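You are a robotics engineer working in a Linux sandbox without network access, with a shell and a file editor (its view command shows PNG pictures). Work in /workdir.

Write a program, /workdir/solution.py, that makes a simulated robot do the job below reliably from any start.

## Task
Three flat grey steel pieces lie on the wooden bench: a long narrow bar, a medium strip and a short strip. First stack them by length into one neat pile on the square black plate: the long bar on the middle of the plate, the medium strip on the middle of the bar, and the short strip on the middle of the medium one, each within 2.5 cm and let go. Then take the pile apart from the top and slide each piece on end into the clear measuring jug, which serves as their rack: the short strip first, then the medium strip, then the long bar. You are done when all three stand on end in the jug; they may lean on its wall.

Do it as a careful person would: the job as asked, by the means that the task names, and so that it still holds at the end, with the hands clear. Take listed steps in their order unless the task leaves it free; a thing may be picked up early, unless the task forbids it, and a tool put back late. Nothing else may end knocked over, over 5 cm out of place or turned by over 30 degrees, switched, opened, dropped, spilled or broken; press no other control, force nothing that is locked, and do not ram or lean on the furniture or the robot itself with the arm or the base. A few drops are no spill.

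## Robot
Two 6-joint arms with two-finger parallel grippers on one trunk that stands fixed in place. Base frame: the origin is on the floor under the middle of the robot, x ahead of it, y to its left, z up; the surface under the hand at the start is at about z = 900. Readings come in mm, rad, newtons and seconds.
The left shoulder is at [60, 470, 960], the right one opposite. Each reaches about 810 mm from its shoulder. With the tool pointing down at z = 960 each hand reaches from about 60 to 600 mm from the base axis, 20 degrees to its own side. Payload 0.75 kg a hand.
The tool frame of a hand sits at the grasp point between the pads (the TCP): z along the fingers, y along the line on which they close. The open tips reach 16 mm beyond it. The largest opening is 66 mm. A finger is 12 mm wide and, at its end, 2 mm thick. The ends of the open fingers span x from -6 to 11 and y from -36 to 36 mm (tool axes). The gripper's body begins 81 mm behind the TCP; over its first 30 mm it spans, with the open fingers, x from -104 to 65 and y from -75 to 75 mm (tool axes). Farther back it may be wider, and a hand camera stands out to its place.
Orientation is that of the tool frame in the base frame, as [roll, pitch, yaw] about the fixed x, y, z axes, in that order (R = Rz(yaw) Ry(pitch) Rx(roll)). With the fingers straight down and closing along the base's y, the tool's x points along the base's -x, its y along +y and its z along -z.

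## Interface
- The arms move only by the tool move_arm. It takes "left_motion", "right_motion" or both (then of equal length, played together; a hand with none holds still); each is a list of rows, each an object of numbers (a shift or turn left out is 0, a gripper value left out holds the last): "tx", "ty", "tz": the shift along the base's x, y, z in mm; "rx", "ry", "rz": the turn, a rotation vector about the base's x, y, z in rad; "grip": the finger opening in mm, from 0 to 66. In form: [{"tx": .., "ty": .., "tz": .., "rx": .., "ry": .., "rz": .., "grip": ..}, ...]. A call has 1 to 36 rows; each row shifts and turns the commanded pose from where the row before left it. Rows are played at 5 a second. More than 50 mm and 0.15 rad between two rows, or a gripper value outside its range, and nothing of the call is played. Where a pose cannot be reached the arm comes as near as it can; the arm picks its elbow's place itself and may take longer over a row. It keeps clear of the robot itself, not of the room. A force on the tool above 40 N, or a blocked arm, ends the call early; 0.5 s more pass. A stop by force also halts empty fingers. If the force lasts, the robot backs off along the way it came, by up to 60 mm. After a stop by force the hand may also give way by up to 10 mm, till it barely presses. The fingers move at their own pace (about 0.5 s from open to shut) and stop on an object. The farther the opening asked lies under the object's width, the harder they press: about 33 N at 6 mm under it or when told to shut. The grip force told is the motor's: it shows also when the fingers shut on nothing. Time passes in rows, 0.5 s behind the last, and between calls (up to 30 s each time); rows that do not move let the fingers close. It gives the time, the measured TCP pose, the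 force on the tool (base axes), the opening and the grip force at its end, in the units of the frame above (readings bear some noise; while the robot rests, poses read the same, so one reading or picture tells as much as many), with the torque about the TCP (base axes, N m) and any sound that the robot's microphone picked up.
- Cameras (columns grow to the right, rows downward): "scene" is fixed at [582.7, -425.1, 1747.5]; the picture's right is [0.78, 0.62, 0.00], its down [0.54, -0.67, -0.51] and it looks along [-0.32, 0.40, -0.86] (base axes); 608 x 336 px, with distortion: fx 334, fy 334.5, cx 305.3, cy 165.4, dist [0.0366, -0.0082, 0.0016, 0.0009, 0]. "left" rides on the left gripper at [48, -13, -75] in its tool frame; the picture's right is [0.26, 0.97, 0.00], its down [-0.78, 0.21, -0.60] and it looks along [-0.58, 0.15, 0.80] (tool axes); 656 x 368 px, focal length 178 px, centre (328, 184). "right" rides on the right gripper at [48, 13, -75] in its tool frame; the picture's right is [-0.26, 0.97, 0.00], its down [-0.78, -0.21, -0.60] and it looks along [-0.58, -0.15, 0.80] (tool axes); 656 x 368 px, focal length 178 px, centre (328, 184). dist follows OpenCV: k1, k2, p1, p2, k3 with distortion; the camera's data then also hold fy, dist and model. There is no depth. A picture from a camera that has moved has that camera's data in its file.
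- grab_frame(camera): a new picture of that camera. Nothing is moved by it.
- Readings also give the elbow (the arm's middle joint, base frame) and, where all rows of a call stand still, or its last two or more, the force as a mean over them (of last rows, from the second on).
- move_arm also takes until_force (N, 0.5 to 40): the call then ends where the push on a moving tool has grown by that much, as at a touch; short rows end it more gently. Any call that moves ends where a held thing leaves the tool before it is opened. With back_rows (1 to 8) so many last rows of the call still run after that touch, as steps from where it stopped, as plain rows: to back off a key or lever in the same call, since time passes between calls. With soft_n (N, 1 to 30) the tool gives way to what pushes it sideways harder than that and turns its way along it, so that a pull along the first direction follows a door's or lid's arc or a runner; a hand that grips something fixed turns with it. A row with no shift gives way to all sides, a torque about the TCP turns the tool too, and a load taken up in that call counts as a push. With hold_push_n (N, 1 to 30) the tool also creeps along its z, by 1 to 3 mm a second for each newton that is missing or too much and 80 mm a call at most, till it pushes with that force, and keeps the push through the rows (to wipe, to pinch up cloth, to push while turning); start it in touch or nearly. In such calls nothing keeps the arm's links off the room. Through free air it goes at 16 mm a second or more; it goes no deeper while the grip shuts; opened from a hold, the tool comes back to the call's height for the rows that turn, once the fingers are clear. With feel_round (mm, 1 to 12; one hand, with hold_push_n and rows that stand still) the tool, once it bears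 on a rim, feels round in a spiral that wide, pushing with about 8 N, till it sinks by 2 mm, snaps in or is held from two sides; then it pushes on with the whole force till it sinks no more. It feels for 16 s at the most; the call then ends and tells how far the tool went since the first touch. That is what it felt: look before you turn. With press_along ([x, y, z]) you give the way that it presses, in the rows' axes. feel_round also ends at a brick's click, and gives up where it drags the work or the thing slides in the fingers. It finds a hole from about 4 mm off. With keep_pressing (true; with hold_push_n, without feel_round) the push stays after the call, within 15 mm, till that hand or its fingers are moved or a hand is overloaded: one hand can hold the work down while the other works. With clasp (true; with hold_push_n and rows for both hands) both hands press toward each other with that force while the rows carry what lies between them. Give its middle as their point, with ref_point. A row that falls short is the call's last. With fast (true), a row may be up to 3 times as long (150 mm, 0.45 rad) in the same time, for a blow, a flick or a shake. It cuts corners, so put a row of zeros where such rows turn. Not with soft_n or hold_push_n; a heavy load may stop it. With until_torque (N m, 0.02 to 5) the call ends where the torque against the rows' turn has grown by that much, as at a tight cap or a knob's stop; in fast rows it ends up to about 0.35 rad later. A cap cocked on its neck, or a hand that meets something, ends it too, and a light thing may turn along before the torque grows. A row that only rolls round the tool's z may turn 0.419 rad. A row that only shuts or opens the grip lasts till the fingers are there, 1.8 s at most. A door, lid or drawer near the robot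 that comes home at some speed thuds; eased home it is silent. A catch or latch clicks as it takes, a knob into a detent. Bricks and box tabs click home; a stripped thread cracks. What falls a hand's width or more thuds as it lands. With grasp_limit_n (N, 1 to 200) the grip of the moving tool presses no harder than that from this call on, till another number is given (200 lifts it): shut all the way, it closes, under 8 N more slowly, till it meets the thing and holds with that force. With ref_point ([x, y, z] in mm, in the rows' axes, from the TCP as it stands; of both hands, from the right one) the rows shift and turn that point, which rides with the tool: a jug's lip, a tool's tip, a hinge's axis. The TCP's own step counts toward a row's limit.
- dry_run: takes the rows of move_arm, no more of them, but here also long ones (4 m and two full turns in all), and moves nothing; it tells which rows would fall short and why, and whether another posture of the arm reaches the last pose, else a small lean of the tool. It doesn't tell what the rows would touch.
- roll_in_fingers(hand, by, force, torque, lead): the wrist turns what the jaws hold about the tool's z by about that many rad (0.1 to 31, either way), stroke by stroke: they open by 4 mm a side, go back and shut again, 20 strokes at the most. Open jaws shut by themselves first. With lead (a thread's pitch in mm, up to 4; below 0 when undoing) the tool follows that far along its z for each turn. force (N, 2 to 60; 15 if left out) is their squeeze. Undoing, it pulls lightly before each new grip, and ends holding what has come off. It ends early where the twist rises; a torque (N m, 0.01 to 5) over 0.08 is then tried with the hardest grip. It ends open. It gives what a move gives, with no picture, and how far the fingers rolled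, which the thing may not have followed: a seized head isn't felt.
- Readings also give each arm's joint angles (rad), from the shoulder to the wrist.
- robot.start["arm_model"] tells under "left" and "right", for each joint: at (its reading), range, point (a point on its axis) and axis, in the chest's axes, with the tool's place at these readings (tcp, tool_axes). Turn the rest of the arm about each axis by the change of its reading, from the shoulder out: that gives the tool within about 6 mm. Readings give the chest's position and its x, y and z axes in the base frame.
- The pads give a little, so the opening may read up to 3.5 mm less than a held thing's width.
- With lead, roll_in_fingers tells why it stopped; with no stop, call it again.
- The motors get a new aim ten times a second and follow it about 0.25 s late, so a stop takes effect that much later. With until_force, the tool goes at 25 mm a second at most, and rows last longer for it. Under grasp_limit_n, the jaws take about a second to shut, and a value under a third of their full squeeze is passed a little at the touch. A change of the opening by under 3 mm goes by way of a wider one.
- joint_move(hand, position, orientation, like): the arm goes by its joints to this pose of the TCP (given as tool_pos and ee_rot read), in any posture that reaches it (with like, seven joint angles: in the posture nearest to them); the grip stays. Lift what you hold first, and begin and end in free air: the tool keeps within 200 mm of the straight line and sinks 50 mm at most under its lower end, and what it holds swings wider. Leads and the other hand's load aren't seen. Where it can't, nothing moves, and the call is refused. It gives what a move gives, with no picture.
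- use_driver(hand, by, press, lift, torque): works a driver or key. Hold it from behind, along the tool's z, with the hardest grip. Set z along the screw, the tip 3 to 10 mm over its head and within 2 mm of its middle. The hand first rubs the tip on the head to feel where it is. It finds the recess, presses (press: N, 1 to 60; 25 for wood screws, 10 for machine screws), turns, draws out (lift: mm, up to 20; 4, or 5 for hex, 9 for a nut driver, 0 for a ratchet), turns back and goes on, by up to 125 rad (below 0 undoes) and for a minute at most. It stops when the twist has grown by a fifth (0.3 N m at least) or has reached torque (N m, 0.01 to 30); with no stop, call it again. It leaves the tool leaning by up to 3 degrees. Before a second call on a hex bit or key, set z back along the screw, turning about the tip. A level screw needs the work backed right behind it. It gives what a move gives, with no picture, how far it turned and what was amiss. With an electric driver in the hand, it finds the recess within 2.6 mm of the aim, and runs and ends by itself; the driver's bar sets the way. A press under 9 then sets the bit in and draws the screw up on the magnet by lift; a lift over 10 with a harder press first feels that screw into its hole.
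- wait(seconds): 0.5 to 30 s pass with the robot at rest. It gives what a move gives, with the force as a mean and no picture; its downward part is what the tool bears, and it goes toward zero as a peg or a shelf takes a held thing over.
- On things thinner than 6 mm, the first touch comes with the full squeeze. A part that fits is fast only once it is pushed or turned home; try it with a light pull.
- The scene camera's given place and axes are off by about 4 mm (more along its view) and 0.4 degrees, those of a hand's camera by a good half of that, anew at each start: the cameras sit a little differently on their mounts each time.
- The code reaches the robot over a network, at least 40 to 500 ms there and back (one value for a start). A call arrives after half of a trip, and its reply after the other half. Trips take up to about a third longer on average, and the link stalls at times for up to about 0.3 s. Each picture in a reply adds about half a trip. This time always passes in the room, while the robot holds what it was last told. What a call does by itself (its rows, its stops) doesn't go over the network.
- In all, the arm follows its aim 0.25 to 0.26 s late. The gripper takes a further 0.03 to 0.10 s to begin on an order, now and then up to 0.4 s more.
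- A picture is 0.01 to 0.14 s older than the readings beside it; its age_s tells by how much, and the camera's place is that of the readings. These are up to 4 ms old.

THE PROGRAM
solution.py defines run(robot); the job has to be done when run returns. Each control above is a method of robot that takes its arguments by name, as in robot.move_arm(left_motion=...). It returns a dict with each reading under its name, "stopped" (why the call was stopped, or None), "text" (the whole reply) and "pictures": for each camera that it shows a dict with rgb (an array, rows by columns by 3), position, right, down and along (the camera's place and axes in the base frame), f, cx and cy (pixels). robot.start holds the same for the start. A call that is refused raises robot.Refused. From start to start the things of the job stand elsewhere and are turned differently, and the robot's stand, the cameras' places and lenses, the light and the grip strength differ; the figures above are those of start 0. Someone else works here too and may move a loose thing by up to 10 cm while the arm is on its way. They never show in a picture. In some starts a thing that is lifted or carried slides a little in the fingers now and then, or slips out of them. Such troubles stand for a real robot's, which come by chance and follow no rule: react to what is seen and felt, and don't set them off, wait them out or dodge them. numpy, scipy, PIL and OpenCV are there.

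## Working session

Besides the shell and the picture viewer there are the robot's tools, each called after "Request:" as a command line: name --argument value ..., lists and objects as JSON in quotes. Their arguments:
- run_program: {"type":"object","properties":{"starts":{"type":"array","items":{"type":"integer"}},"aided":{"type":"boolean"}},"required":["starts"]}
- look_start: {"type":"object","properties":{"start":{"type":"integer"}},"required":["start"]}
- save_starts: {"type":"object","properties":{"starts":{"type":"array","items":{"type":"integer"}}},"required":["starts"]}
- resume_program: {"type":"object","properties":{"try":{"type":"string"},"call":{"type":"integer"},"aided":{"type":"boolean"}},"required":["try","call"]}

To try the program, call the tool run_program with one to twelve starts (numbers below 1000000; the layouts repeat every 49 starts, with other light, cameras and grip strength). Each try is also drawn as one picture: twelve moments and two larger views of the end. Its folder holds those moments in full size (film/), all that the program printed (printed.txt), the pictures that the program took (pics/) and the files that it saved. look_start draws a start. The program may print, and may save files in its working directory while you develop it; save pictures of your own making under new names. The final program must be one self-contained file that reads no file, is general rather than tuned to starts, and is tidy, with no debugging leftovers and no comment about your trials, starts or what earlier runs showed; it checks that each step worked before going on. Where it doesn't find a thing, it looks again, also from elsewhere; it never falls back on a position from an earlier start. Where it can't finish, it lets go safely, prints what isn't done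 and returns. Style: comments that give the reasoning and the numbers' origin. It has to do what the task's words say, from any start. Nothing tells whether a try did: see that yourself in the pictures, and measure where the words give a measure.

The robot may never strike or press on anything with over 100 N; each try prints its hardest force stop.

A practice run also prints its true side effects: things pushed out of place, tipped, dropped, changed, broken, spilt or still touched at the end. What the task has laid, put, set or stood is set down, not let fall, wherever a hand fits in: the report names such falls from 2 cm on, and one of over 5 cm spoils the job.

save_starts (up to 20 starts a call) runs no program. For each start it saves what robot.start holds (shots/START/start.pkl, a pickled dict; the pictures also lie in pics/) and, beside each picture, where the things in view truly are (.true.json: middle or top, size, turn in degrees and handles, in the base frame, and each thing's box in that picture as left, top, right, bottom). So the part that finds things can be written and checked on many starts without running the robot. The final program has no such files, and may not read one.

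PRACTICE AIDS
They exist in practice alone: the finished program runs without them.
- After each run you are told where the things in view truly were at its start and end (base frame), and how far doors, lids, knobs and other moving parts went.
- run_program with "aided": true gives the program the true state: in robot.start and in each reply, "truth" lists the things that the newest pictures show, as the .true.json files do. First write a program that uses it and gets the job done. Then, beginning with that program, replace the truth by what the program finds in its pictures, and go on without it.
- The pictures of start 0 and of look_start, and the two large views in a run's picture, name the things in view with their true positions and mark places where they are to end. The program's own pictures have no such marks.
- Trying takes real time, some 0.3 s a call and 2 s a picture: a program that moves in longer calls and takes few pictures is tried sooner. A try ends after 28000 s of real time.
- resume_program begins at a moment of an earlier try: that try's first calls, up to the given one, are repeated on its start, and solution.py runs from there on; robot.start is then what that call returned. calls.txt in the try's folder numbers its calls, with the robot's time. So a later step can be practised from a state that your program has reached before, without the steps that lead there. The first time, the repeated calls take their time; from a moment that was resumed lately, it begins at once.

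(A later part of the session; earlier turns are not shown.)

```bash
cd /workdir && sed -n 361,700p src/p2.py
```

```text
            camera = self.camera(picture, state)
            frames = [self.frame(o.name, state) if o.name else self.tool(picture, state) for o in outlines]
            return picture.pixels(camera, np.concatenate(
                [carry(f, o.points.mean(1)) for f, o in zip(frames, outlines)]))

        sources = [picture.source] + [o.name for o in outlines]
        base = middles(state)
        rates = np.zeros(base.shape + state.shape)
        for key, slot in self.slot.items():
            if key in sources or key[0] in sources:
                for i in slot:
                    rates[..., i] = (middles(state + 1e-4 * (np.arange(len(state)) == i)) - base) / 1e-4
        return rates

    # -- learning from pictures

    def prepare(self, picture):
        """Let the estimate age since the last look, and read the wood's tint off the picture."""
        side = picture.source
        if side != "scene":
            last = self.looked_from.get(side, picture.told)
            self.looked_from[side] = picture.told
            moved = length(picture.told[:3, 3] - last[:3, 3]) + 200 * length((picture.told - last)[:3, :3].ravel())
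            kept, slot = np.exp(-(moved + 5) / 400), self.slot[side, "rest"]
            self.state[slot] *= kept
            self.covariance[slot] *= kept
            self.covariance[:, slot] *= kept
            self.covariance[slot, slot] += (1 - kept ** 2) * self.spread[slot] ** 2
        pixels = picture.pixels(self.camera(picture), WORKTOP)
        free = (sample(self.blind(picture, None), pixels) < 0.2) & (self.ground(WORKTOP, margin=10) == BENCH)
        picture.wood = np.percentile(tint(sample(picture.rgb, pixels[free]) if free.sum() > 30 else picture.rgb), 60)

    def align(self, picture):
        """A first guess of the state that brings the known outlines onto the picture's edges.

        It tries a grid over the three ways in which the outlines are least certain to lie.
        """
        blind = self.blind(picture, None)
        outlines = [self.outline(picture, name) for name in self.lying]
        if not outlines:
            return self.state
        views = [self.view(picture, o, self.state) for o in outlines]
        pixels, normals = np.concatenate([v[0].mean(1) for v in views]), np.concatenate([v[1] for v in views])
        shown = sample(blind, pixels) < 0.2
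        if shown.sum() < 6:
            return self.state
        values, vectors = np.linalg.eigh(self.covariance)
        root = vectors * np.sqrt(np.maximum(values, 0))
        rates = self.sensitivity(picture, outlines, self.state)[shown] @ root
        _, sizes, ways = np.linalg.svd(rates.reshape(-1, len(root)) / np.sqrt(shown.sum()), full_matrices=False)
        steps = np.stack(grid(*[np.linspace(-3, 3, 1 + 2 * int(min(s + 0.7, 13))) if s > 0.3 else [0]
                                for s in sizes[:3]]), -1)
        tried = pixels[shown] + np.einsum("nij,kj->kni", rates @ ways[:3].T, steps)
        inner, outer = tried - 2.5 * normals[shown], tried + 2.5 * normals[shown]
        contrast = picture.grey_edge(sample(picture.rgb, inner), sample(picture.rgb, outer))
        contrast = np.where(sample(blind, inner) + sample(blind, outer) < 0.2, contrast, 0.3)
        best = np.argmax(contrast.sum(1) - 0.3 * (steps ** 2).sum(1))
        return self.state + root @ (steps[best] @ ways[:3])

    def refine(self, picture, state):
        """Fit the estimate to the picture's edges, beginning at `state`.

        Returns the things that the picture shows where they are thought to be.
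        """
        outlines = [self.outline(picture, name) for name in self.lying]
        if picture.source != "scene" and picture.opening > OPEN - 3:
            outlines.append(self.fingertips(picture))
        covariance = self.covariance
        for reach in (8, 5, 3, 2):
            used, offsets, normals, groups, chosen, confirmed = [], [], [], [], [], set()
            for outline in outlines:
                pixels, normal = self.view(picture, outline, state)
                blind = self.blind(picture, outline.name, state) if outline.name else picture.blind(None, [], 0)
                offset, strength, shown = picture.snap(pixels, normal, reach, outline.contrast, blind)
                shown &= length(pixels[:, -1] - pixels[:, 0]) > 1.5
                good = shown & (strength > 0.45)
                if good.sum() >= max(shown.sum() / 2, 3):
                    if self.confirms(outline, shown, good):
                        confirmed.add(outline.name)
                    used.append(outline)
                    chosen.append(good)
                    offsets.append(offset)
                    normals.append(normal)
                    groups.append(100 * len(used) + outline.edge * (outline.name != JUG))
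            if not used:
                break
            good = np.concatenate(chosen)
            offsets, normals, groups = (np.concatenate(v)[good] for v in (offsets, normals, groups))
            H = np.einsum("ni,nij->nj", normals, self.sensitivity(picture, used, state)[good])
            innovation = offsets + H @ (state - self.state)
            # A stretch is good to half a pixel, and those of one edge share as much again.
            # Those that the fit leaves far off count for less.
            shared = H @ self.covariance @ H.T + 0.4 ** 2 * (groups[:, None] == groups)
            left = offsets * 0.5
            for _ in range(4):
                inverse = np.linalg.inv(shared + np.diag(0.5 ** 2 * (1 + (left / (0.25 * reach)) ** 2) ** 2))
                gain = self.covariance @ H.T @ inverse
                state = self.state + gain @ innovation
                left = innovation - H @ (state - self.state)
            covariance = self.covariance - gain @ H @ self.covariance
        if used:
            self.state, self.covariance = state, (covariance + covariance.T) / 2
        return confirmed

    def confirms(self, outline, shown, good):
        """Whether enough of a thing's edges were found to rule out that it has been shifted."""
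        if outline.name in (JUG, None):
            return good.sum() >= max(0.7 * shown.sum(), 9)
        found = np.bincount(outline.edge, good) > 0.6 * np.bincount(outline.edge, shown)
        if outline.name == PLATE or self.lying_on(outline.name):  # mostly hidden, so a corner has to do
            return found[::2].any() and found[1::2].any() and good.sum() >= 0.8 * shown.sum()
        return found.sum() >= 3

    def feel(self, side, height):
        """Learn from a touch that the fingertips are at this height, within a millimetre."""
        def tips(state):
            return tip_height(self.true_pose(side, self.readings[side], state))

        H = np.array([tips(self.state + 1e-4 * e) - tips(self.state) for e in np.eye(len(self.state))]) / 1e-4
        gain = self.covariance @ H / (H @ self.covariance @ H + 1.0)
        self.state = self.state + gain * (height - tips(self.state))
        self.covariance = self.covariance - np.outer(gain, H @ self.covariance)

    # -- searching

    def search_flat(self, picture, name, area, height, prefer=None):
        """The best place for a flat thing whose top is at `height`, with its score.

        The picture is warped to a view from above, in which each side of the rectangle is scored
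        by the share of it that is an edge. A side that is hidden scores a little, so a whole
        rectangle gets 1, one with a hidden end about 0.7 and one with a wrong end under 0.5.
        """
        camera, middle = self.camera(picture), np.array([area[0] + area[1], area[2] + area[3]]) / 2
        grain = length(camera[:3, 3] - [*middle, height]) / picture.focal[0]
        cell, skip = (2.0, 1) if grain < 1.2 else (2.0, 2) if grain < 2 else (3.0, 3)
        half = np.array(SIZE[name][:2]) / 2 / cell
        count = int(np.hypot(area[1] - area[0], area[3] - area[2]) / cell + 2 * half[0]) + 8
        steps = (np.arange(count) - (count - 1) / 2) * cell
        points = np.stack(np.meshgrid(steps + middle[0], steps + middle[1], [height]), -1)[:, :, 0]
        pixels = picture.pixels(camera, points)
        rgb, shown = sample(picture.rgb, pixels), sample(self.blind(picture, name), pixels) < 0.2
        allowed = (np.abs(points[..., :2] - middle) <= [(area[1] - area[0]) / 2, (area[3] - area[2]) / 2]).all(-1)
        bonus = np.where(allowed, -remoteness(points), -9.0)
        for other in self.flat_things([name, *self.lying_on(name)]):
            if name != PLATE and self.lying[other][0] + SIZE[other][2] > height - SIZE[name][2] + 3:
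                bonus -= 9 * (self.gap(other, points) < 0)
        if prefer is not None:
            bonus -= 0.1 * np.minimum(length(points[..., :2] - prefer[:2]) / 15, 1)
        plan = np.dstack([picture.grey(rgb), shade(rgb), shown, bonus]).astype(np.float32)

        def score(yaw):
            warp = cv2.getRotationMatrix2D(((count - 1) / 2,) * 2, float(yaw / DEG), 1)
            grey, light, seen, extra = cv2.split(cv2.warpAffine(plan, warp, (count, count), borderValue=(0, 0, 0, -9)))
            sides, views = [], []
            for axis, reach, span in ((1, half[0], half[1]), (0, half[1], half[0])):
                (a, b), (light_a, light_b), (seen_a, seen_b) = (
                    (np.roll(v, skip, axis), np.roll(v, -skip - 1, axis)) for v in (grey, light, seen))
                both = (seen_a * seen_b > 0.9).astype(np.float32)
                step = a * b * 0.8 * np.minimum(np.abs(light_a - light_b) / 0.25, 1)
                box = (1, int(2 * span) - 2 | 1) if axis else (int(2 * span) - 2 | 1, 1)
                view = cv2.blur(both, box)
                for sign in (1, -1):
                    move = -int(round(sign * reach - 0.5))
                    views.append(np.roll(view, move, axis))
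                    sides.append(np.roll(cv2.blur((sign * (a - b) + step) * both, box), move, axis)
                                 + 0.45 * (1 - views[-1]))
            inside = cv2.blur(np.where(seen > 0.9, grey, 0.8), [int(2 * h) - 2 * skip | 1 for h in half])
            total = 0.125 * sum(sides) + 0.5 * np.minimum.reduce(sides) - (1 - inside) + extra
            row, column = np.unravel_index(np.argmax(total), total.shape)
            xy = middle + turn(2, yaw)[:2, :2] @ [steps[column], steps[row]]
            return float(total[row, column]), (xy[0], xy[1], yaw)

        first = 0 if prefer is None else prefer[2]
        best = max(score(first + a * DEG) for a in range(0, 90 if name == PLATE else 180, 4))
        return max(score(best[1][2] + a * DEG) for a in (-2, -1, 0, 1, 2))

    def search_jug(self, picture, area, prefer=None):
        """The best place for the jug, with its score: 1 for a grey disc of water that ends all round.

        The wall under the water's surface may mirror the wood, so the colours are compared across it.
        """
        camera, blind = self.camera(picture), self.blind(picture, JUG)
        radius = jug_radius(WATER_LEVEL) - WALL
        disc = np.concatenate([ring(radius * share, WATER_LEVEL, n) for share, n in ((0.2, 3), (0.5, 8), (0.75, 13))])

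        def score(x, y):
            axes = np.stack([x, y, 0 * x], -1)
            points, out = water_outline(camera[:3, 3] - axes, 24)
            pixels = picture.pixels(camera, axes[:, None] + np.stack(np.broadcast_arrays(
                disc, ring(radius - 5, WATER_LEVEL, 24), points + 5 * out, points + 14 * out)))
            (middle, brim, beside, beyond), shown = sample(picture.rgb, pixels), sample(blind, pixels) < 0.2
            # Against a grey background the water has no outline. What is hidden scores a little.
            edge = np.where(shown[1] & shown[2] & (picture.grey(beyond) < 0.95),
                            np.clip((tint(beside) - tint(brim) - 0.05) / 0.15, -1, 1), 0.25)
            dry = np.where(shown[0], 1 - np.minimum(2 * picture.grey(middle), 1), 0.2)
            total = (edge - dry).mean(1) - remoteness(axes) - (self.ground(axes, margin=FOOT_RADIUS - 15) > BENCH)
            if prefer is not None:
                total -= 0.1 * np.minimum(np.hypot(x - prefer[0], y - prefer[1]) / 30, 1)
            best = np.argmax(total)
            return float(total[best]), (x[best], y[best], 0.0)

        _, (x, y, _) = score(*grid(np.arange(area[0], area[1], 5), np.arange(area[2], area[3], 5)))
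        return score(*grid(x + np.arange(-5, 6), y + np.arange(-5, 6)))

    def vote_handle(self, picture):
        """Add this picture's evidence on the handle: a band that is greyer than both its sides."""
        camera, axis = self.camera(picture), self.frame(JUG)[:3, 3]
        points = axis + heading(BEARINGS)[:, None] * HANDLE[:, :1] + UP * HANDLE[:, 1:2]
        pixels = picture.pixels(camera, points)
        along = np.gradient(pixels, axis=1)
        normals = along[..., ::-1] * [-1, 1] / (length(along)[..., None] + 1e-9)
        # The handle is a flat strap, some 8 mm thick.
        wide = picture.pixels(camera, points + heading(BEARINGS + np.pi / 2)[:, None] * HANDLE[:, 2:]) - pixels
        scale = picture.focal[0] / length(points - camera[:3, 3])
        reach = (np.abs((wide * normals).sum(-1)) + 7 * scale + 1)[..., None] * normals
        glass = carry(self.frame(JUG), np.concatenate([ring(jug_radius(z), z) for z in (BENCH, JUG_RIM)]))
        blind = np.maximum(self.blind(picture, JUG), picture.blind(camera, [glass], 0))
        probes = np.stack([pixels, pixels - reach, pixels + reach])
        smooth = cv2.GaussianBlur(picture.rgb, (0, 0), 0.8)
        middle, left, right = tint(sample(smooth, probes))
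        shown = (sample(blind, probes).max(0) < 0.2) & (np.minimum(left, right) > picture.wood - 0.25)
        # Wood grain alone makes up to 0.02 of tint.
        self.handle_votes += (shown * np.clip((np.minimum(left, right) - middle - 0.02) / 0.04, -0.5, 1.5)).sum(1)

    def handle_bearings(self):
        """Which bearings the handle may have, as far as the pictures tell."""
        return self.handle_votes > self.handle_votes.max() - 5

    def whereabouts(self, name):
        """The area in which a thing is searched for: around its place if it has one, else the whole bench."""
        # Someone may have moved it by 10 cm, and one that has slipped may have toppled farther.
        return around(self.place(name), 115 if name in self.lying else 170) if self.place(name).any() else AREA

    def relocate(self, picture, name):
        """Search the picture for a thing, and return the best score and place."""
        known, place, area = name in self.lying, self.place(name), self.whereabouts(name)
        if name == JUG:
            return self.search_jug(picture, area, place if known else None)
        if name == PLATE:
            return self.search_flat(picture, name, area, BENCH + SIZE[name][2] / 2, place if known else None)
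        tops = {other: self.lying[other][0] + SIZE[other][2] for other in self.flat_things([name])}
        if known:  # it may have been pushed off what it lay on
            level = self.lying[name][0]
            searches = [(area, level)] + [(area, top) for top in (BENCH, *tops.values()) if top < level - 2]
        else:  # or have fallen onto another
            searches = [(area, BENCH)] + [(around(place, 100), top) for other, top in tops.items()
                                          if self.gap(other, place) < 70]
        best = (-np.inf,)
        for area, level in searches:
            if best[0] < SURE:
                best = max(best, self.search_flat(picture, name, area, level + SIZE[name][2], place if known else None))
        return best

    def moved_to(self, name, place):
        """Take note that a thing lies elsewhere; what lay on it is taken to have gone along."""
        old = self.place(name)
        riders = self.lying_on(name)
        turned = wrap(place[2] - old[2], np.pi / 2 if name == PLATE else np.pi)
        for thing in [name] + riders:
            self.lying.pop(thing, None)
        self.put(name, place, 15.0)
        if name == PLATE:
            self.lying = {PLATE: self.lying[PLATE], **self.lying}
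        for rider in riders:
            self.put(rider, [*place[:2], turned] + turn(2, turned) @ (self.place(rider) - old * [1, 1, 0]))
        if name == JUG and length((old - place)[:2]) > 20:
            self.handle_votes[:] = 0

    def study(self, picture, wanted):
        """Learn from a picture, search it for the wanted things, and return those that it shows."""
        self.prepare(picture)
        before, kept = (self.state.copy(), self.covariance.copy()), True
        confirmed = self.refine(picture, self.align(picture))
        # What lies under a piece that has stayed has stayed too.
        seen = {name for name in wanted if confirmed.intersection([name, *self.lying_on(name)])}
        for name in [name for name in wanted if name not in seen]:
            score, place = self.relocate(picture, name)
            step = self.place(name) - place
            stayed = (name in self.lying and length(step[:2]) < 10
                      and abs(wrap(step[2], np.pi / 2 if name == PLATE else np.pi)) < 5 * DEG)
            near = SURE - 0.1 * (name == JUG)  # the pieces in it hide some of its water
            if stayed and score > LIKELY:
                seen.add(name)
            elif score > (near if self.place(name).any() else PLAIN):
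                if kept:  # the fit so far has used a wrong place
                    self.state, self.covariance = before
                    kept = False
                self.moved_to(name, place)
                seen.add(name)
        if not kept:
            confirmed = self.refine(picture, self.align(picture))
        if JUG in confirmed | seen and self.handle_bearings().sum() > 5:
            self.vote_handle(picture)
        return seen

    def gauge(self, picture, held, swings):
        """How a piece hangs in the fingers, or None if the picture does not show it."""
        name, picture.held = held.name, None
        camera, blind = np.linalg.inv(self.tool(picture)) @ self.camera(picture), self.blind(picture, None)
        # The hand's camera sees the underside's long edges, and both edges of the end it holds.
        under, over = (rectangle(name, [z * SIZE[name][2] / 2] * 4) for z in (-1, 1))
        outline = Outline(name, [under[1], under[3], under[2], over[2]], picture.any_edge, 12)
        swing, ahead, above = grid(swings, held.ahead + np.arange(-10, 25, 1.5), np.arange(-7.5, 4, 1.5))
        frames = Held(name, swing, ahead, above).frame
        middles = outline.points.mean(1)
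        inner, outer = (picture.pixels(camera, carry(frames, middles + 1.5 * s * outline.outward)) for s in (-1, 1))
        contrast = picture.any_edge(sample(picture.rgb, inner), sample(picture.rgb, outer))
        best = np.argmax(np.where(sample(blind, inner) + sample(blind, outer) < 0.2, contrast, 0.4).sum(1))

        def view(v):
            return outline.seen(picture, camera, nudged(Held(name, *v[:3]).frame, [0, v[3], 0, v[4], 0, v[5]]))

        def misfit(v):  # in units of the half pixel that an edge is good to, and of the spread
            return np.r_[((view(v)[0].mean(1) - goal) * normals).sum(1)[good] / 0.5, (v - prior) / spread]

        spread = np.array([0.3, 10, 3, 1, 0.02, 0.02])
        fit = prior = np.array([swing[best], ahead[best], above[best], 0, 0, 0])
        for reach in (4, 3, 2):
            pixels, normals = view(fit)
            offsets, strength, shown = picture.snap(pixels, normals, reach, outline.contrast, blind)
            shown &= outline.edge != 2
            good = shown & (strength > 0.45)
            goal = pixels.mean(1) + offsets[:, None] * normals
            fit = least_squares(misfit, fit, x_scale=spread, loss="soft_l1").x
        sides = [(good & (outline.edge == k)).sum() for k in (0, 1)]
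        return Held(name, *fit[:3]) if min(sides) >= 2 and good.sum() > 0.5 * shown.sum() else None
```

```bash
cd /workdir && sed -n 1,260p src/p3.py
```

```text
# ---------------------------------------------------------------------------------- planning

# Costs are counted so that LIMIT is what cannot be done, and a second handling costs RELAY.
LIMIT, RELAY = 100.0, 40.0
TILTS = np.arange(-20, 46, 5) * DEG
HOVER = 45.0  # how far back along the fingers the hand stops for a last look
# On a pile the fingertips stay this far above a piece below that they could pinch as well.
SPARE = 2.5
# How far from its end a piece is pinched to let it swivel. More is safer against slipping, but the
# fingers then go deeper into the jug, and the weight has less leverage.
INSET = {SHORT: 20.0, MEDIUM: 28.0, BAR: 55.0}
PROPPED = 0.65  # the share of its weight that is on that pinch while the far end still rests
HANG = 15 * DEG  # how far short of the vertical the pads' friction leaves a piece that hangs
# Where a piece's foot and the pinch on it go, from the jug's axis away from the hand. Down the middle
# the fingers have most room, and at this lean each piece settles against the far wall. The foot of
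# the next one slides down its face, swivelling in the fingers, so that they come to lean like books.
# A hand that has to tilt far needs the pinch farther on, or its fingers would meet the near rim.
FOOT, PINCHES = -12.0, (8.0, 18.0, 28.0)
# The gripper's rail, the housing ahead of it, and the camera behind.
HAND_BODY = np.concatenate([block((-25, 25), (-75, 75), (-81, -115), (2, 7, 2)),
                            block((-104, -60), (-25, 25), (-81, -135), (2, 3, 2)),
                            block((42, 65), (-30, 30), (-68, -111), (2, 3, 2))])
CAMERA_EDGE = block((65, 65), (-30, 30), (-68, -68), (1, 3, 1))  # the body's lowest part under a tilt


def over(value, easy, limit):
    """A cost that is 0 up to `easy` and reaches LIMIT at `limit`."""
    return LIMIT * np.maximum((value - easy) / (limit - easy), 0) ** 2


def outside(*beyond):
    """The signed distance to a box, from how far a point lies beyond it in each direction."""
    return np.sqrt(sum(np.maximum(b, 0) ** 2 for b in beyond)) + np.minimum(np.maximum.reduce(beyond), 0)


def finger_points(opening):
    """Points along the fingers' outer edges."""
    z = np.arange(16, -66, -9.0)
    x0, x1, _, y = (np.interp(-z, -FINGER[:, 0], FINGER[:, k]) for k in range(1, 5))
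    return np.concatenate([np.stack([x, side * (opening / 2 + y), z], -1) for x in (x0, x1) for side in (-1, 1)])


def backed_off(T, distance):
    return shifted(T, -np.asarray(distance)[..., None] * T[..., :3, 2])


def pinch(place, height, flip, tilt, offset):
    """The pose that pinches a piece `offset` ahead of its middle with the fingertips at `height`."""
    yaw = place[..., 2] + flip
    T = hand_pose(place * [1, 1, 0] + heading(yaw) * np.asarray(offset)[..., None], yaw, tilt, Held.TIPS)
    return shifted(T, UP * (height - tip_height(T))[..., None])


class Planner:
    """Chooses grips, places and ways by what they cost in reach and in room around the jug."""

    def __init__(self, world, pictures):
        self.world = world
        self.lenses = {source: Picture(source, data) for source, data in pictures.items()}
        self.random = np.random.default_rng(0)
        self.bare = None  # where the bench is free, in squares of 10 mm
        self.vain_drags = []  # poses from which a piece did not follow the fingers

    # -- single poses

    def jug_distance(self, points, hollow=False):
        """How far points are from the jug; with `hollow`, points that belong inside it or over it."""
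        world = self.world
        top = max(JUG_RIM, world.jug_content)
        if JUG not in world.lying:  # not found yet: keep above its height
            return outside(points[..., 2] - top, 200 - points[..., 0])
        x, y, z = np.moveaxis(points - world.frame(JUG)[:3, 3], -1, 0)
        radius = np.hypot(x, y)
        wall = radius - jug_radius(np.minimum(z, JUG_RIM))
        if hollow:  # fingers that come to rest on the rim just end the way down a little early
            distance = outside(-wall - WALL, z - JUG_RIM)
            return np.maximum(distance, distance / 2)
        distance = outside(wall, z - top)
        aside = np.abs(wrap(BEARINGS[:, None] - BEARINGS[world.handle_bearings()])).min(1)
        index = np.round(np.arctan2(y, x) / BEARINGS[1]).astype(int)
        for half_turns, reach, low, high in ((0, HANDLE_REACH, 930, 1041), (1, SPOUT_REACH, 1025, JUG_RIM)):
            k = (index + half_turns * len(BEARINGS) // 2) % len(BEARINGS)
            out = radius * np.cos(aside)[k]
            distance = np.minimum(distance, outside(np.maximum(out - reach, RIM_RADIUS - out),
                                                    radius * np.sin(aside)[k] - 12, np.maximum(z - high, low - z)))
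        return distance

    def room(self, side, T, opening, held=None, hollow=False):
        """The least distance of the hand, its load and the arm from the jug."""
        arm = self.world.arms[side]
        points = finger_points(opening)
        if held:
            points = np.concatenate([points, carry(held.frame, body(held.name, (9, 2, 1)))])
        wrist, elbow = arm.wrist(T)[..., None, :], arm.elbow(arm.joints(T))[..., None, :]
        links = np.concatenate([wrist + np.linspace(0, 1, 9)[:, None] * (elbow - wrist),
                                wrist + np.array([[35.0], [70.0]]) * T[..., None, :3, 2],
                                elbow + np.array([[0.15], [0.3], [0.45]]) * (arm.shoulder - elbow)], -2)
        return np.minimum.reduce([self.jug_distance(carry(T, points), hollow).min(-1),
                                  self.jug_distance(carry(T, HAND_BODY)).min(-1),
                                  self.jug_distance(links).min(-1) - 38])  # the links' radius

    def strain(self, side, T):
        """The cost of coming near a joint's stop, a straight wrist or a straight elbow.

        With the elbow bent by under 45 degrees, friction alone reads as nearly the 40 N that stop a move.
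        """
        arm = self.world.arms[side]
        _, rise, elbow, roll, bend, spin = np.moveaxis(self.world.joints(side, T), -1, 0) / DEG
        to_wrist = arm.wrist(T) - arm.shoulder
        return (over(rise, 18, 10.5) + over(elbow, 52, 20) + over(elbow, 28, 21) + over(elbow, 135, 155)
                + over(length(to_wrist), arm.upper + arm.fore - 5, arm.upper + arm.fore + 15)
                + over(length(to_wrist[..., :2]), 150, 80) + over(bend, 28, 12) + over(bend, 114, 125)
                + over(np.abs(roll), 110, 160) + over(np.abs(spin), 120, 168))

    def overload(self, side, T, load):
        """The cost of a load that the shoulder can barely lift there, or only lower."""
        return 25 * np.maximum(self.world.arms[side].burden(T, load) - LIFTS + 0.5, 0)

    def cost(self, side, T, opening, held=None, hollow=False, room=28.0):
        cost = np.array(self.strain(side, T))
        near = cost < 4 * LIMIT  # the rest is out of the question anyway
        cost[near] += over(self.room(side, T[near], opening, held, hollow), room, -5 if hollow else 2)
        lowest = carry(T[near], CAMERA_EDGE)
        cost[near] += over((lowest[..., 2] - self.world.ground(lowest)).min(-1), 5, -5)
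        if held:  # the pads hold 0.09 N m or more, which is the bar's weight 18 mm off them
            cost += over(length((T[..., :3, :3] @ (held.frame[:3, 3] - Held.TIPS))[..., :2]), 14, 40)
            cost += self.overload(side, T, WEIGHT[held.name])
        return cost

    def hovering(self, side, T, opening, held=None):
        """The cost of poses that the hand comes to along its fingers."""
        return np.maximum(self.cost(side, T, opening, held), self.cost(side, backed_off(T, HOVER), opening, held))

    # -- grips and places

    def tip_level(self, name):
        """The height that the fingertips go down to beside a piece."""
        under = self.world.lying[name][0]
        return under if under < BENCH + 0.5 else under + SPARE

    def finger_room(self, name, T):
        """How much free space lies beside a piece where the fingers come down, on either side."""
        along, side, gap = grid([-14, 0, 12], [1, -1], np.arange(1, 25))
        yaw = yaw_and_tilt(T)[0]
        points = carry(pose(turn(2, yaw), carry(T, Held.TIPS[None])[..., 0, :]),
                       np.stack([along, side * (SIZE[name][1] / 2 + gap), 0 * gap], -1))
        free = self.world.ground(points, [name]) < self.tip_level(name) + 0.5
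        return np.cumprod(free.reshape(yaw.shape + (3, 2, 24)).all(-3), -1).sum(-1)

    def flush(self, name, T):
        """Whether fingers that reach below a piece could also pinch another one under it."""
        edges = block((-8, 8), (-SIZE[name][1] / 2, SIZE[name][1] / 2), (0, 0))
        edges = carry(pose(turn(2, yaw_and_tilt(T)[0]), carry(T, Held.TIPS[None])[0]), edges)
        return (self.world.ground(edges, [name, PLATE], margin=5) > BENCH).any()

    def grips(self, side, name, places, height, offset):
        """The poses and costs of pinching a piece at `places`: by place, by side and by tilt."""
        T = pinch(np.asarray(places)[..., None, None, :], height, np.array([[0], [np.pi]]), TILTS, offset)
        cost = self.hovering(side, T, min(SIZE[name][1] + 16, OPEN))
        if offset:  # it is to be stood up from there
            share, tilt = grid([0.9, 0.3, -0.4], np.array([10, 35, 60]) * DEG)
            tops = self.arc(T[..., :1, :, :], SIZE[name][0] - INSET[name], share, tilt, np.ones(1))[..., 0, :, :]
            top = self.cost(side, tops, SIZE[name][1]) + 3 * self.overload(side, tops, WEIGHT[name]) + 8 * (0.9 - share)
            cost = np.maximum(cost, top.min(-1, keepdims=True))
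        cost += self.overload(side, T, WEIGHT[name] * (PROPPED if offset else 1))
        # Nearly upright fingers hold best, and the camera sees most.
        return T, cost + ((TILTS - 10 * DEG) / (8 * DEG)) ** 2

    def picks(self, side, name, offset):
        """Like grips, for a piece as it lies among its neighbours."""
        T, cost = self.grips(side, name, self.world.place(name), self.tip_level(name), offset)
        return T, cost + over(self.finger_room(name, T).min(-1), 17, 5)

    def end_offset(self, name):
        return INSET[name] - SIZE[name][0] / 2

    def crowding(self, name, places, but=()):
        """The cost of laying a piece at `places` for how near it comes to other things."""
        points = carry(pose(turn(2, places[..., 2]), places * [1, 1, 0] + UP * (BENCH + 35)), body(name, (12, 3, 1)))
        cost = over(self.jug_distance(points).min(-1), 25, 3)
        for other in self.world.flat_things([name, *but]):
            cost = cost + over(self.world.gap(other, points).min(-1), 26, 5)
        return cost

    def pile_height(self, name):
        """The height of a piece's underside in the finished pile."""
        return BENCH + SIZE[PLATE][2] + sum(SIZE[n][2] for n in PIECES[:PIECES.index(name)])

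    def map_bench(self, picture):
        """Note where the bench is free but for the job's flat things, by a scene picture."""
        points = np.stack(np.meshgrid(np.arange(80) * 10, np.arange(-60, 61) * 10, BENCH, indexing="ij"), -1)[:, :, 0]
        pixels = picture.pixels(self.world.camera(picture), points)
        wood = (picture.grey(sample(picture.rgb, pixels)) < 0.5) & (sample(picture.blind(None, [], 0), pixels) < 0.2)
        self.bare = wood | (self.world.ground(points, margin=14) > BENCH)

    def bare_share(self, points):
        """The share of the points (..., k, 3) that lie on free bench."""
        x, y = np.round(points[..., 0] / 10).astype(int), np.round(points[..., 1] / 10).astype(int) + 60
        return self.bare[np.clip(x, 0, 79), np.clip(y, 0, 120)].mean(-1)

    def footprint(self, name, places, grown):
        return carry(pose(turn(2, places[..., 2]), places * [1, 1, 0]), body(name, (9, 3, 1), grown))

    def free_spots(self, name, near):
        """Places on bare wood, amid the things, where a piece can lie; the nearest first."""
        spots = np.stack(grid(np.arange(320, 621, 30), np.arange(-400, 441, 30), np.arange(0, 180, 30) * DEG), -1)
        spots = spots[(self.crowding(name, spots) < 1) & (self.bare_share(self.footprint(name, spots, 12.0)) > 0.93)]
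        if not len(spots):
            raise Stuck(f"there is no room to lay the {name} down")
        return spots[np.argsort(length(spots[:, :2] - near[:2]))[:700]]

    def laying(self, side, held, spots):
        """How a piece in the hand is laid on the spots, either way round.

        Returns the poses that hold it flat there, those that stand it on its foot first, and the costs.
        """
        spots = spots[:, None] + np.array([[0], [np.pi]]) * UP
        if not held.hangs:
            flat = pinch(spots, BENCH, 0.0, held.swing + np.pi / 2, -held.ahead)
            return flat, None, self.hovering(side, flat, OPEN, held)
        flat = pinch(spots[..., None, :], BENCH, 0.0, TILTS, -held.ahead)
        cost = self.hovering(side, flat, OPEN) + np.abs(TILTS - 15 * DEG) * 10
        flat = np.take_along_axis(flat, cost.argmin(-1)[..., None, None, None], -3)[..., 0, :, :]
        feet = spots * [1, 1, 0] + heading(spots[..., 2]) * SIZE[held.name][0] / 2 + UP * (BENCH + 2)
        upright = hand_pose(feet, spots[..., 2], held.swing + HANG, held.foot)
        return flat, upright, cost.min(-1) + self.cost(side, shifted(upright, 30 * UP), SIZE[held.name][1], held)

    def drags(self, name):
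        """Ways to drag a piece: the points pressed on, their shifts, and the places reached."""
        place = self.world.place(name)
        # Pressed off its middle, a piece goes straight only along its length.
        kinds = [(0, eighth) for eighth in range(8)] + [(end, eighth) for end in (-0.3, 0.3) for eighth in (0, 4)]
        offset, eighth, distance = np.array([(*kind, distance) for kind in kinds for distance in (40, 80, 120)]).T
        shifts = heading(place[2] + eighth * np.pi / 4) * distance[:, None]
        return place * [1, 1, 0] + heading(place[2]) * SIZE[name][0] * offset[:, None], shifts, place + shifts

    def dragging(self, side, name):
        """The first poses and the costs of the drags, with shut fingers: by drag, by yaw and by tilt."""
        world, place = self.world, self.world.place(name)
        points, shifts, ends = self.drags(name)
        yaws = world.arms[side].bearing(place) + np.arange(-3, 4)[:, None] * 30 * DEG
        tops = np.array([world.height_at(name, point) for point in points])
        tilts = np.arange(-20, 21, 10) * DEG  # flatter fingers slide over the steel
        T = pinch(points[:, None, None], tops[:, None, None], yaws, tilts, 0.0)
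        cost = np.maximum.reduce([self.hovering(side, shifted(T, part * shifts[:, None, None]), 0.0)
                                  for part in (0, 0.5, 1)]) + ((tilts - 5 * DEG) / (10 * DEG)) ** 2
        cost += sum(RELAY * (apart(T, vain) < 25) for vain in self.vain_drags)
        # On its way the piece must not come nearer to anything that it does not pass over.
        under = [other for other in world.flat_things([name]) if name in world.lying_on(other)]
        crowding = self.crowding(name, place + np.linspace(0, 1, 6)[:, None, None] * shifts, under)
        free = crowding.max(0) < max(crowding[0, 0] + 10, 50)
        free &= self.bare_share(self.footprint(name, ends, 0.0)) > 0.8
        beside = [other for other in under if other != PLATE]
        left_on = sum(np.mean(world.gap(other, self.footprint(name, ends, 12.0)) < 0, -1) for other in beside)
        return T, cost + np.where(free, crowding[-1] + 2 * LIMIT * left_on + length(shifts) / 10, np.inf)[:, None, None]

    def relay(self, name, onward):
        """The best first move of a piece toward a place from which it can go on at the cost `onward`.
```

```bash
cd /workdir && sed -n 261,510p src/p3.py
```

```text
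        It is carried by its middle, or hanging by its end, or dragged. Returns the cost in all, the arm,
        the kind of move, its detail, and the free spots with the cost of going on from each.
        """
        place, end = self.world.place(name), self.end_offset(name)
        spots = self.free_spots(name, place)
        count, places = len(spots), np.concatenate([spots, self.drags(name)[2]])
        swings = np.array([10, 30]) * DEG
        middles, ends, hanging = {}, {}, {}
        for side in self.world.arms:
            middles[side] = self.grips(side, name, places, BENCH, 0.0)[1].min(-2)
            ends[side] = self.grips(side, name, places, BENCH, end)[1].min((-2, -1))
            hanging[side] = np.array([self.laying(side, Held(name, s, -end, 0.0), spots)[2].min(-1) for s in swings])
        # A place may also serve as the start of further moves. A piece held by its middle keeps the
        # hand's tilt; one held by its end does not, but standing it up is as much trouble again.
        ahead = onward(places) + np.zeros(len(places))
        for side in 2 * list(self.world.arms):
            by_tilt = (middles[side] + ahead[:, None])[:count].min(0)
            ahead = np.minimum.reduce([ahead, RELAY + (middles[side] + by_tilt).min(-1),
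                                       2 * RELAY + ends[side] + (hanging[side] + ahead[:count]).min()])
        ahead, dragged = ahead[:count] + np.abs(wrap(spots[:, 2] - place[2], np.pi)) * 2, ahead[count:]
        choices, far = [], length((spots - place)[:, :2]) / 40
        for side in self.world.arms:
            by_tilt = (middles[side][:count] + (ahead + far)[:, None]).min(0)
            by_swing = (hanging[side] + ahead + far).min(-1)
            by_drag = self.dragging(side, name)[1].min((-2, -1)) + dragged
            swing = swings[by_swing.argmin()]
            choices += [((self.picks(side, name, 0.0)[1] + by_tilt).min(), side, "middle", by_tilt),
                        (self.picks(side, name, end)[1].min() + RELAY + by_swing.min(), side, "end", swing),
                        (by_drag.min() + RELAY, side, "drag", by_drag.argmin())]
        return *min(choices, key=lambda choice: choice[0]), spots, ahead

    def piling(self, side, name, place):
        """The cost of putting a piece on the pile, by the tilt of the hand."""
        return self.grips(side, name, place, self.pile_height(name), 0.0)[1].min(-2)

    def pile_yaw(self):
        """The pile's direction that makes building it and taking it apart cheapest."""
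        world = self.world
        places = np.stack(grid(*world.place(PLATE)[:2, None], np.arange(0, 180, 6) * DEG), -1)
        total = self.crowding(BAR, places, [PLATE])
        racking = {side: self.rack_yaw(side)[0] for side in world.arms}
        for name in PIECES:
            height = self.pile_height(name)
            pick = {side: self.picks(side, name, 0.0)[1].min(-2) for side in world.arms}
            put = {side: self.piling(side, name, places) for side in world.arms}
            any_put = np.minimum.reduce([cost.min(-1) for cost in put.values()])
            relayed = RELAY + min(min(cost.min() for cost in pick.values()), LIMIT) + any_put
            total += np.minimum.reduce([(pick[side] + put[side]).min(-1) for side in world.arms] + [relayed])
            for side in world.arms:
                end = self.grips(side, name, places, height + SPARE, self.end_offset(name))[1].min((-2, -1))
                racking[side] = racking[side] + np.minimum(end, RELAY + any_put)
        return places[np.argmin(total + np.minimum.reduce(list(racking.values()))), 2]

    # -- standing a piece up and into the jug

    @staticmethod
    def arc(grip, reach, share, tilt, part=np.arange(1, 13) / 12):
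        """Poses that raise a pinched end until the piece hangs, while the hand tilts to `tilt`.

        With `share` 1 the hand swings about the far end, `reach` away; with less, that end
        slides along. The last sixth of the way lifts it off.
        """
        yaw, first = yaw_and_tilt(grip[..., None, :, :])
        angle = np.minimum(part * 1.2, 1) * 65 * DEG
        height = reach * np.sin(angle) + np.maximum(part * 6 - 5, 0) * (reach * (1 - np.sin(65 * DEG)) + 22)
        ahead = np.asarray(share)[..., None] * reach * (1 - np.cos(angle))
        points = carry(grip, Held.TIPS[None]) + heading(yaw) * ahead[..., None] + UP * height[:, None]
        return hand_pose(points, yaw, first + (np.asarray(tilt)[..., None] - first) * part, Held.TIPS)

    def lift(self, side, name, grip, swing):
        """The best arc from a grip, which comes as near to the swing wanted as there is room for."""
        tilts = np.r_[np.linspace(yaw_and_tilt(grip)[1], swing + HANG, 4), np.array([10, 35, 60]) * DEG]
        share, tilt = grid([0.9, 0.6, 0.3, 0, -0.4], tilts)
        arcs = self.arc(grip, SIZE[name][0] - INSET[name], share, tilt)
        overload = self.overload(side, arcs, WEIGHT[name] * np.where(np.arange(12) < 9, PROPPED, 1))
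        cost = (self.cost(side, arcs, SIZE[name][1]).mean(-1) + 3 * overload[:, 2:].max(-1) + 8 * (0.9 - share)
                + np.maximum(6 * (swing + HANG - tilt), 60 * (tilt - swing - HANG)))
        return arcs[np.argmin(cost)]

    def retilt(self, side, T, held, tilt):
        """A pose near T, as high or higher, in which the hand can take on this tilt with its load."""
        *shift, turned = grid([-220, -130, -60, 0, 60], [-120, -60, 0, 60, 120], [0, 40, 90],
                              np.arange(-3, 4) * 20 * DEG)
        tips, shift = carry(T, Held.TIPS[None]), np.stack(shift, -1)
        poses = hand_pose(tips + shift @ turn(2, self.world.arms[side].bearing(tips[0])).T,
                          yaw_and_tilt(T)[0] + turned, tilt, Held.TIPS)
        cost = self.cost(side, poses, SIZE[held.name][1], held, room=40) + self.astray(poses, held)
        return poses[np.argmin(cost + length(shift) / 10 + np.abs(turned) * 10)]

    def in_jug(self, held, yaw, height, entry_lean, pinched, foot=FOOT):
        """Poses that have a hanging piece's foot at these heights on its way into the jug."""
        lean = (pinched - foot) / (SIZE[held.name][0] - INSET[held.name])
        part = np.clip((np.asarray(height) - JUG_FLOOR) / (JUG_RIM + 25 - JUG_FLOOR), 0, 1)
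        points = self.world.frame(JUG)[:3, 3] + heading(yaw) * foot + UP * np.asarray(height)[..., None]
        return hand_pose(points, yaw, held.swing - lean - (entry_lean - lean) * part, held.foot)

    def slide_in(self, side, held, yaw):
        """The cost of sliding a hanging piece into the jug, the lean at which it enters, and where its pinch goes.

        Far from the shoulder the hand cannot get high enough over the jug, so the foot goes first.
        """
        entries, pinches = grid(np.arange(0, -41, -10) * DEG, PINCHES)
        T = self.in_jug(held, np.asarray(yaw)[..., None, None], np.linspace(JUG_FLOOR, JUG_RIM + 30, 5),
                        entries[:, None], pinches[:, None])
        cost = self.cost(side, T, SIZE[held.name][1] + 6, held, hollow=True, room=12).max(-1)
        cost += (pinches - PINCHES[0]) / 4 - entries * 25
        return cost.min(-1), entries[np.argmin(cost, -1)], pinches[np.argmin(cost, -1)]

    def best_swing(self, side, name, yaw):
        """The swing at which a piece goes into the jug best, and the cost of that."""
        swings = np.arange(20, 70, 7) * DEG
        cost = np.array([self.slide_in(side, Held(name, swing, -self.end_offset(name), 0.0), yaw)[0] + swing * 20
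                         for swing in swings])
        return cost.min(0), swings[np.argmin(cost, 0)]

    def rack_yaw(self, side):
        """The cost of racking all three with this arm, and the hand's heading for it."""
        yaws = self.world.arms[side].bearing(self.world.place(JUG)) + np.arange(-4, 5) * 12 * DEG
        cost = sum(self.best_swing(side, name, yaws)[0] for name in PIECES) + np.abs(np.arange(-4, 5))
        return cost.min(), yaws[np.argmin(cost)]

    # -- viewpoints and ways

    def floor_room(self, T, held):
        """How high the fingertips and their load are over the flat things."""
        load = [carry(held.frame, body(held.name, (3, 2, 1)))] if held else []
        points = carry(T, np.concatenate([FINGERTIP[2:4], *load]))
        return (points[..., 2] - self.world.ground(points, margin=45)).min(-1)

    @staticmethod
    def astray(T, held):
        """The cost of leaving the bench's middle, for the robot's mast or for the clutter at the back."""
        if not held:
            return over(length(T[..., :2, 3]), 240, 130)
        points = carry(T @ held.frame, body(held.name, (3, 1, 1)))
        return over(points[..., 1, 0], 320, 120) + over(points[..., 0].max(-1), 660, 860)

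    def home(self, side):
        """A pose out of the other arm's way, in which this arm hides little from the scene camera."""
        world, scene = self.world, self.lenses["scene"]
        points = np.array([[x, 560 if side == "left" else -560, 1180] for x in (300, 230, 380, 460)], float)
        poses = hand_pose(points, world.arms[side].bearing(points), (points[:, 0] - 210) / 8 * DEG)
        pixels = scene.pixels(scene.told, WORKTOP)
        return min(poses, key=lambda T: sample(scene.blind(scene.told, world.arm_shapes(side, T), 4), pixels).sum())

    def lookouts(self, name):
        """Arms and poses from which the hands' cameras search a thing's whereabouts, the most telling first."""
        world = self.world
        x0, x1, y0, y1 = world.whereabouts(name)
        places = [x0, y0, 0] + self.random.beta([2, 2, 1], [2, 2, 1], (400, 3)) * [x1 - x0, y1 - y0, np.pi]
        places = places[self.jug_distance(places * [1, 1, 0] + UP * (BENCH + 20)) > 0] if JUG in world.lying else places
        points = self.footprint(PLATE if name == JUG else name, places, 6.0)[:, ::2] + UP * BENCH
        heights = [1130, 1210] if name == JUG else [1050, 1130, 1210]  # over a jug whose place is in doubt
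        x, y, z, turned, tilt = grid(np.arange(200, 601, 80), np.arange(-540, 541, 90), heights,
                                     np.array([-35, 0, 35]) * DEG, np.array([-10, 10, 30]) * DEG)
        views, shown = [], []
        for side, arm in world.arms.items():
            lens, tips = self.lenses[side], np.stack([x, y, z], -1)
            blind = lens.blind(arm.mount, lens.foreground(), 8)
            poses = hand_pose(tips, arm.bearing(tips) + turned, tilt)
            for T in poses[self.cost(side, poses, OPEN, room=60) + self.astray(poses, None) < 10]:
                camera = T @ arm.mount
                rays = camera[:3, 3] - points
                # Near and steep enough for some 3 mm a pixel, and not behind the jug's water.
                clear = ((rays ** 2).sum(-1) < 620 * rays[..., 2]) & (sample(blind, lens.pixels(camera, points)) < 0.2)
                if name != JUG:
                    clear &= length((points + rays * 50 / rays[..., 2:] - world.place(JUG))[..., :2]) > RIM_RADIUS
                views.append((side, T))
                shown.append(clear.all(-1))
        shown = np.array(shown)
        while shown.size and shown.sum(1).max() > 4:
            best = np.argmax(shown.sum(1))
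            shown = shown[:, ~shown[best]]
            yield views[best]

    def viewpoint(self, side, point, held, opening, avoid=()):
        """A pose from which the hand's camera sees `point`, unlike the views in `avoid`."""
        arm = self.world.arms[side]
        # The fingers hide the picture's lower half, and a load its middle.
        distance, aside, turned, tilt = grid([230, 280, 340, 420], np.array([-35, 35] if held else [-30, 0, 30]) * DEG,
                                             np.arange(-2, 3) * 22 * DEG, np.arange(-10, 51, 10) * DEG)
        sight = np.stack([-0.17 * np.cos(aside), np.sin(aside), np.cos(aside)], -1)
        T = hand_pose(point, arm.bearing(point) + turned, tilt, arm.mount[:3, 3] + sight * distance[:, None])
        cost = self.cost(side, T, opening, held, room=60) + over(self.floor_room(T, held), 50, 15)
        cost += self.astray(T, held) + distance / 40 + (np.abs(aside) + np.abs(turned)) * 4 + (tilt / (20 * DEG)) ** 2
        for other in avoid:
            cost += 40 * np.exp(-(length(T[:, :3, 3] - other[:3, 3]) / 150) ** 2)
        best = np.argmin(cost)
        return T[best] if cost[best] < LIMIT else None

    def route(self, side, start, goal, held, opening):
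        """A smooth way from one pose to another, as closely spaced poses.

        It is a Bezier curve in radius, bearing and height about the shoulder, and in the hand's
        yaw and tilt. Its three inner points are found by trying ever smaller random changes.
        """
        arm = self.world.arms[side]

        def polar(T):
            yaw, tilt = yaw_and_tilt(T)
            bearing = arm.bearing(T[:3, 3])
            return np.array([length((T[:3, 3] - arm.shoulder)[:2]), bearing, T[2, 3], wrap(yaw - bearing), tilt])

        ends = np.array([polar(start), polar(goal)])

        def curve(inner, count):
            t = np.linspace(0, 1, count)[:, None]
            weights = np.array([1, 4, 6, 4, 1]) * t ** np.arange(5) * (1 - t) ** np.arange(4, -1, -1)
            radius, bearing, z, spin, tilt = np.moveaxis(weights[:, 1:4] @ inner + weights[:, ::4] @ ends, -1, 0)
            points = arm.shoulder * [1, 1, 0] + heading(bearing) * radius[..., None] + UP * z[..., None]
            return hand_pose(points, bearing + spin, tilt)

        def trouble(T):
            return (self.cost(side, T, opening, held, room=60) + over(self.floor_room(T, held), 32, 2)
                    + self.astray(T, held))

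        def price(inner):
            T = curve(inner, 24)
            steps, cost = strides(T), trouble(T)
            along = 1 + np.minimum(cost[..., 1:] + cost[..., :-1], 5000) / 12
            if not held:
                return (steps * along).sum(-1) + cost.max(-1)
            # A load is kept low, in case it slips, and is raised where the shoulder can do that.
            along = along + np.maximum(T[..., 1:, 2, 3] - max(ends[:, 2]), 0) / 200
            raising = np.maximum(np.diff(arm.joints(T)[..., 1]), 0) * self.overload(side, T, WEIGHT[held.name])[..., 1:]
            return (steps * along + 300 * raising).sum(-1) + cost.max(-1)

        straight = ends[0] + np.array([[0.25], [0.5], [0.75]]) * (ends[1] - ends[0])
        best = straight
        if trouble(curve(straight, 24)).max() > 3 and apart(start, goal) > 30:
            size = np.array([90, 0.12, 90, 0.25, 0.25])
            higher, nearer, tilted = grid([0, 60, 150, 250, 380], [0, -100, -220, 120], [0, 0.35])
            tried = straight + np.stack([nearer, 0 * higher, higher, 0 * higher, tilted], -1)[:, None]
            for scale in (1, 0.8, 0.6, 0.45, 0.3, 0.2, 0.12):
                elite = tried[np.argsort(price(tried))[:4]]
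                changes = self.random.normal(size=(80, 3, 5)) * (self.random.random((80, 3, 5)) < 0.5)
                tried = np.concatenate([elite, np.repeat(elite, 20, 0) + scale * size * changes])
            best = tried[np.argmin(price(tried))]
        way = curve(best, 401)
        cost = trouble(way[::5])
        if cost.max() > 1.3 * max(cost[0], cost[-1], LIMIT):
            raise Stuck(f"the {side} arm has no free way")
        return way
```

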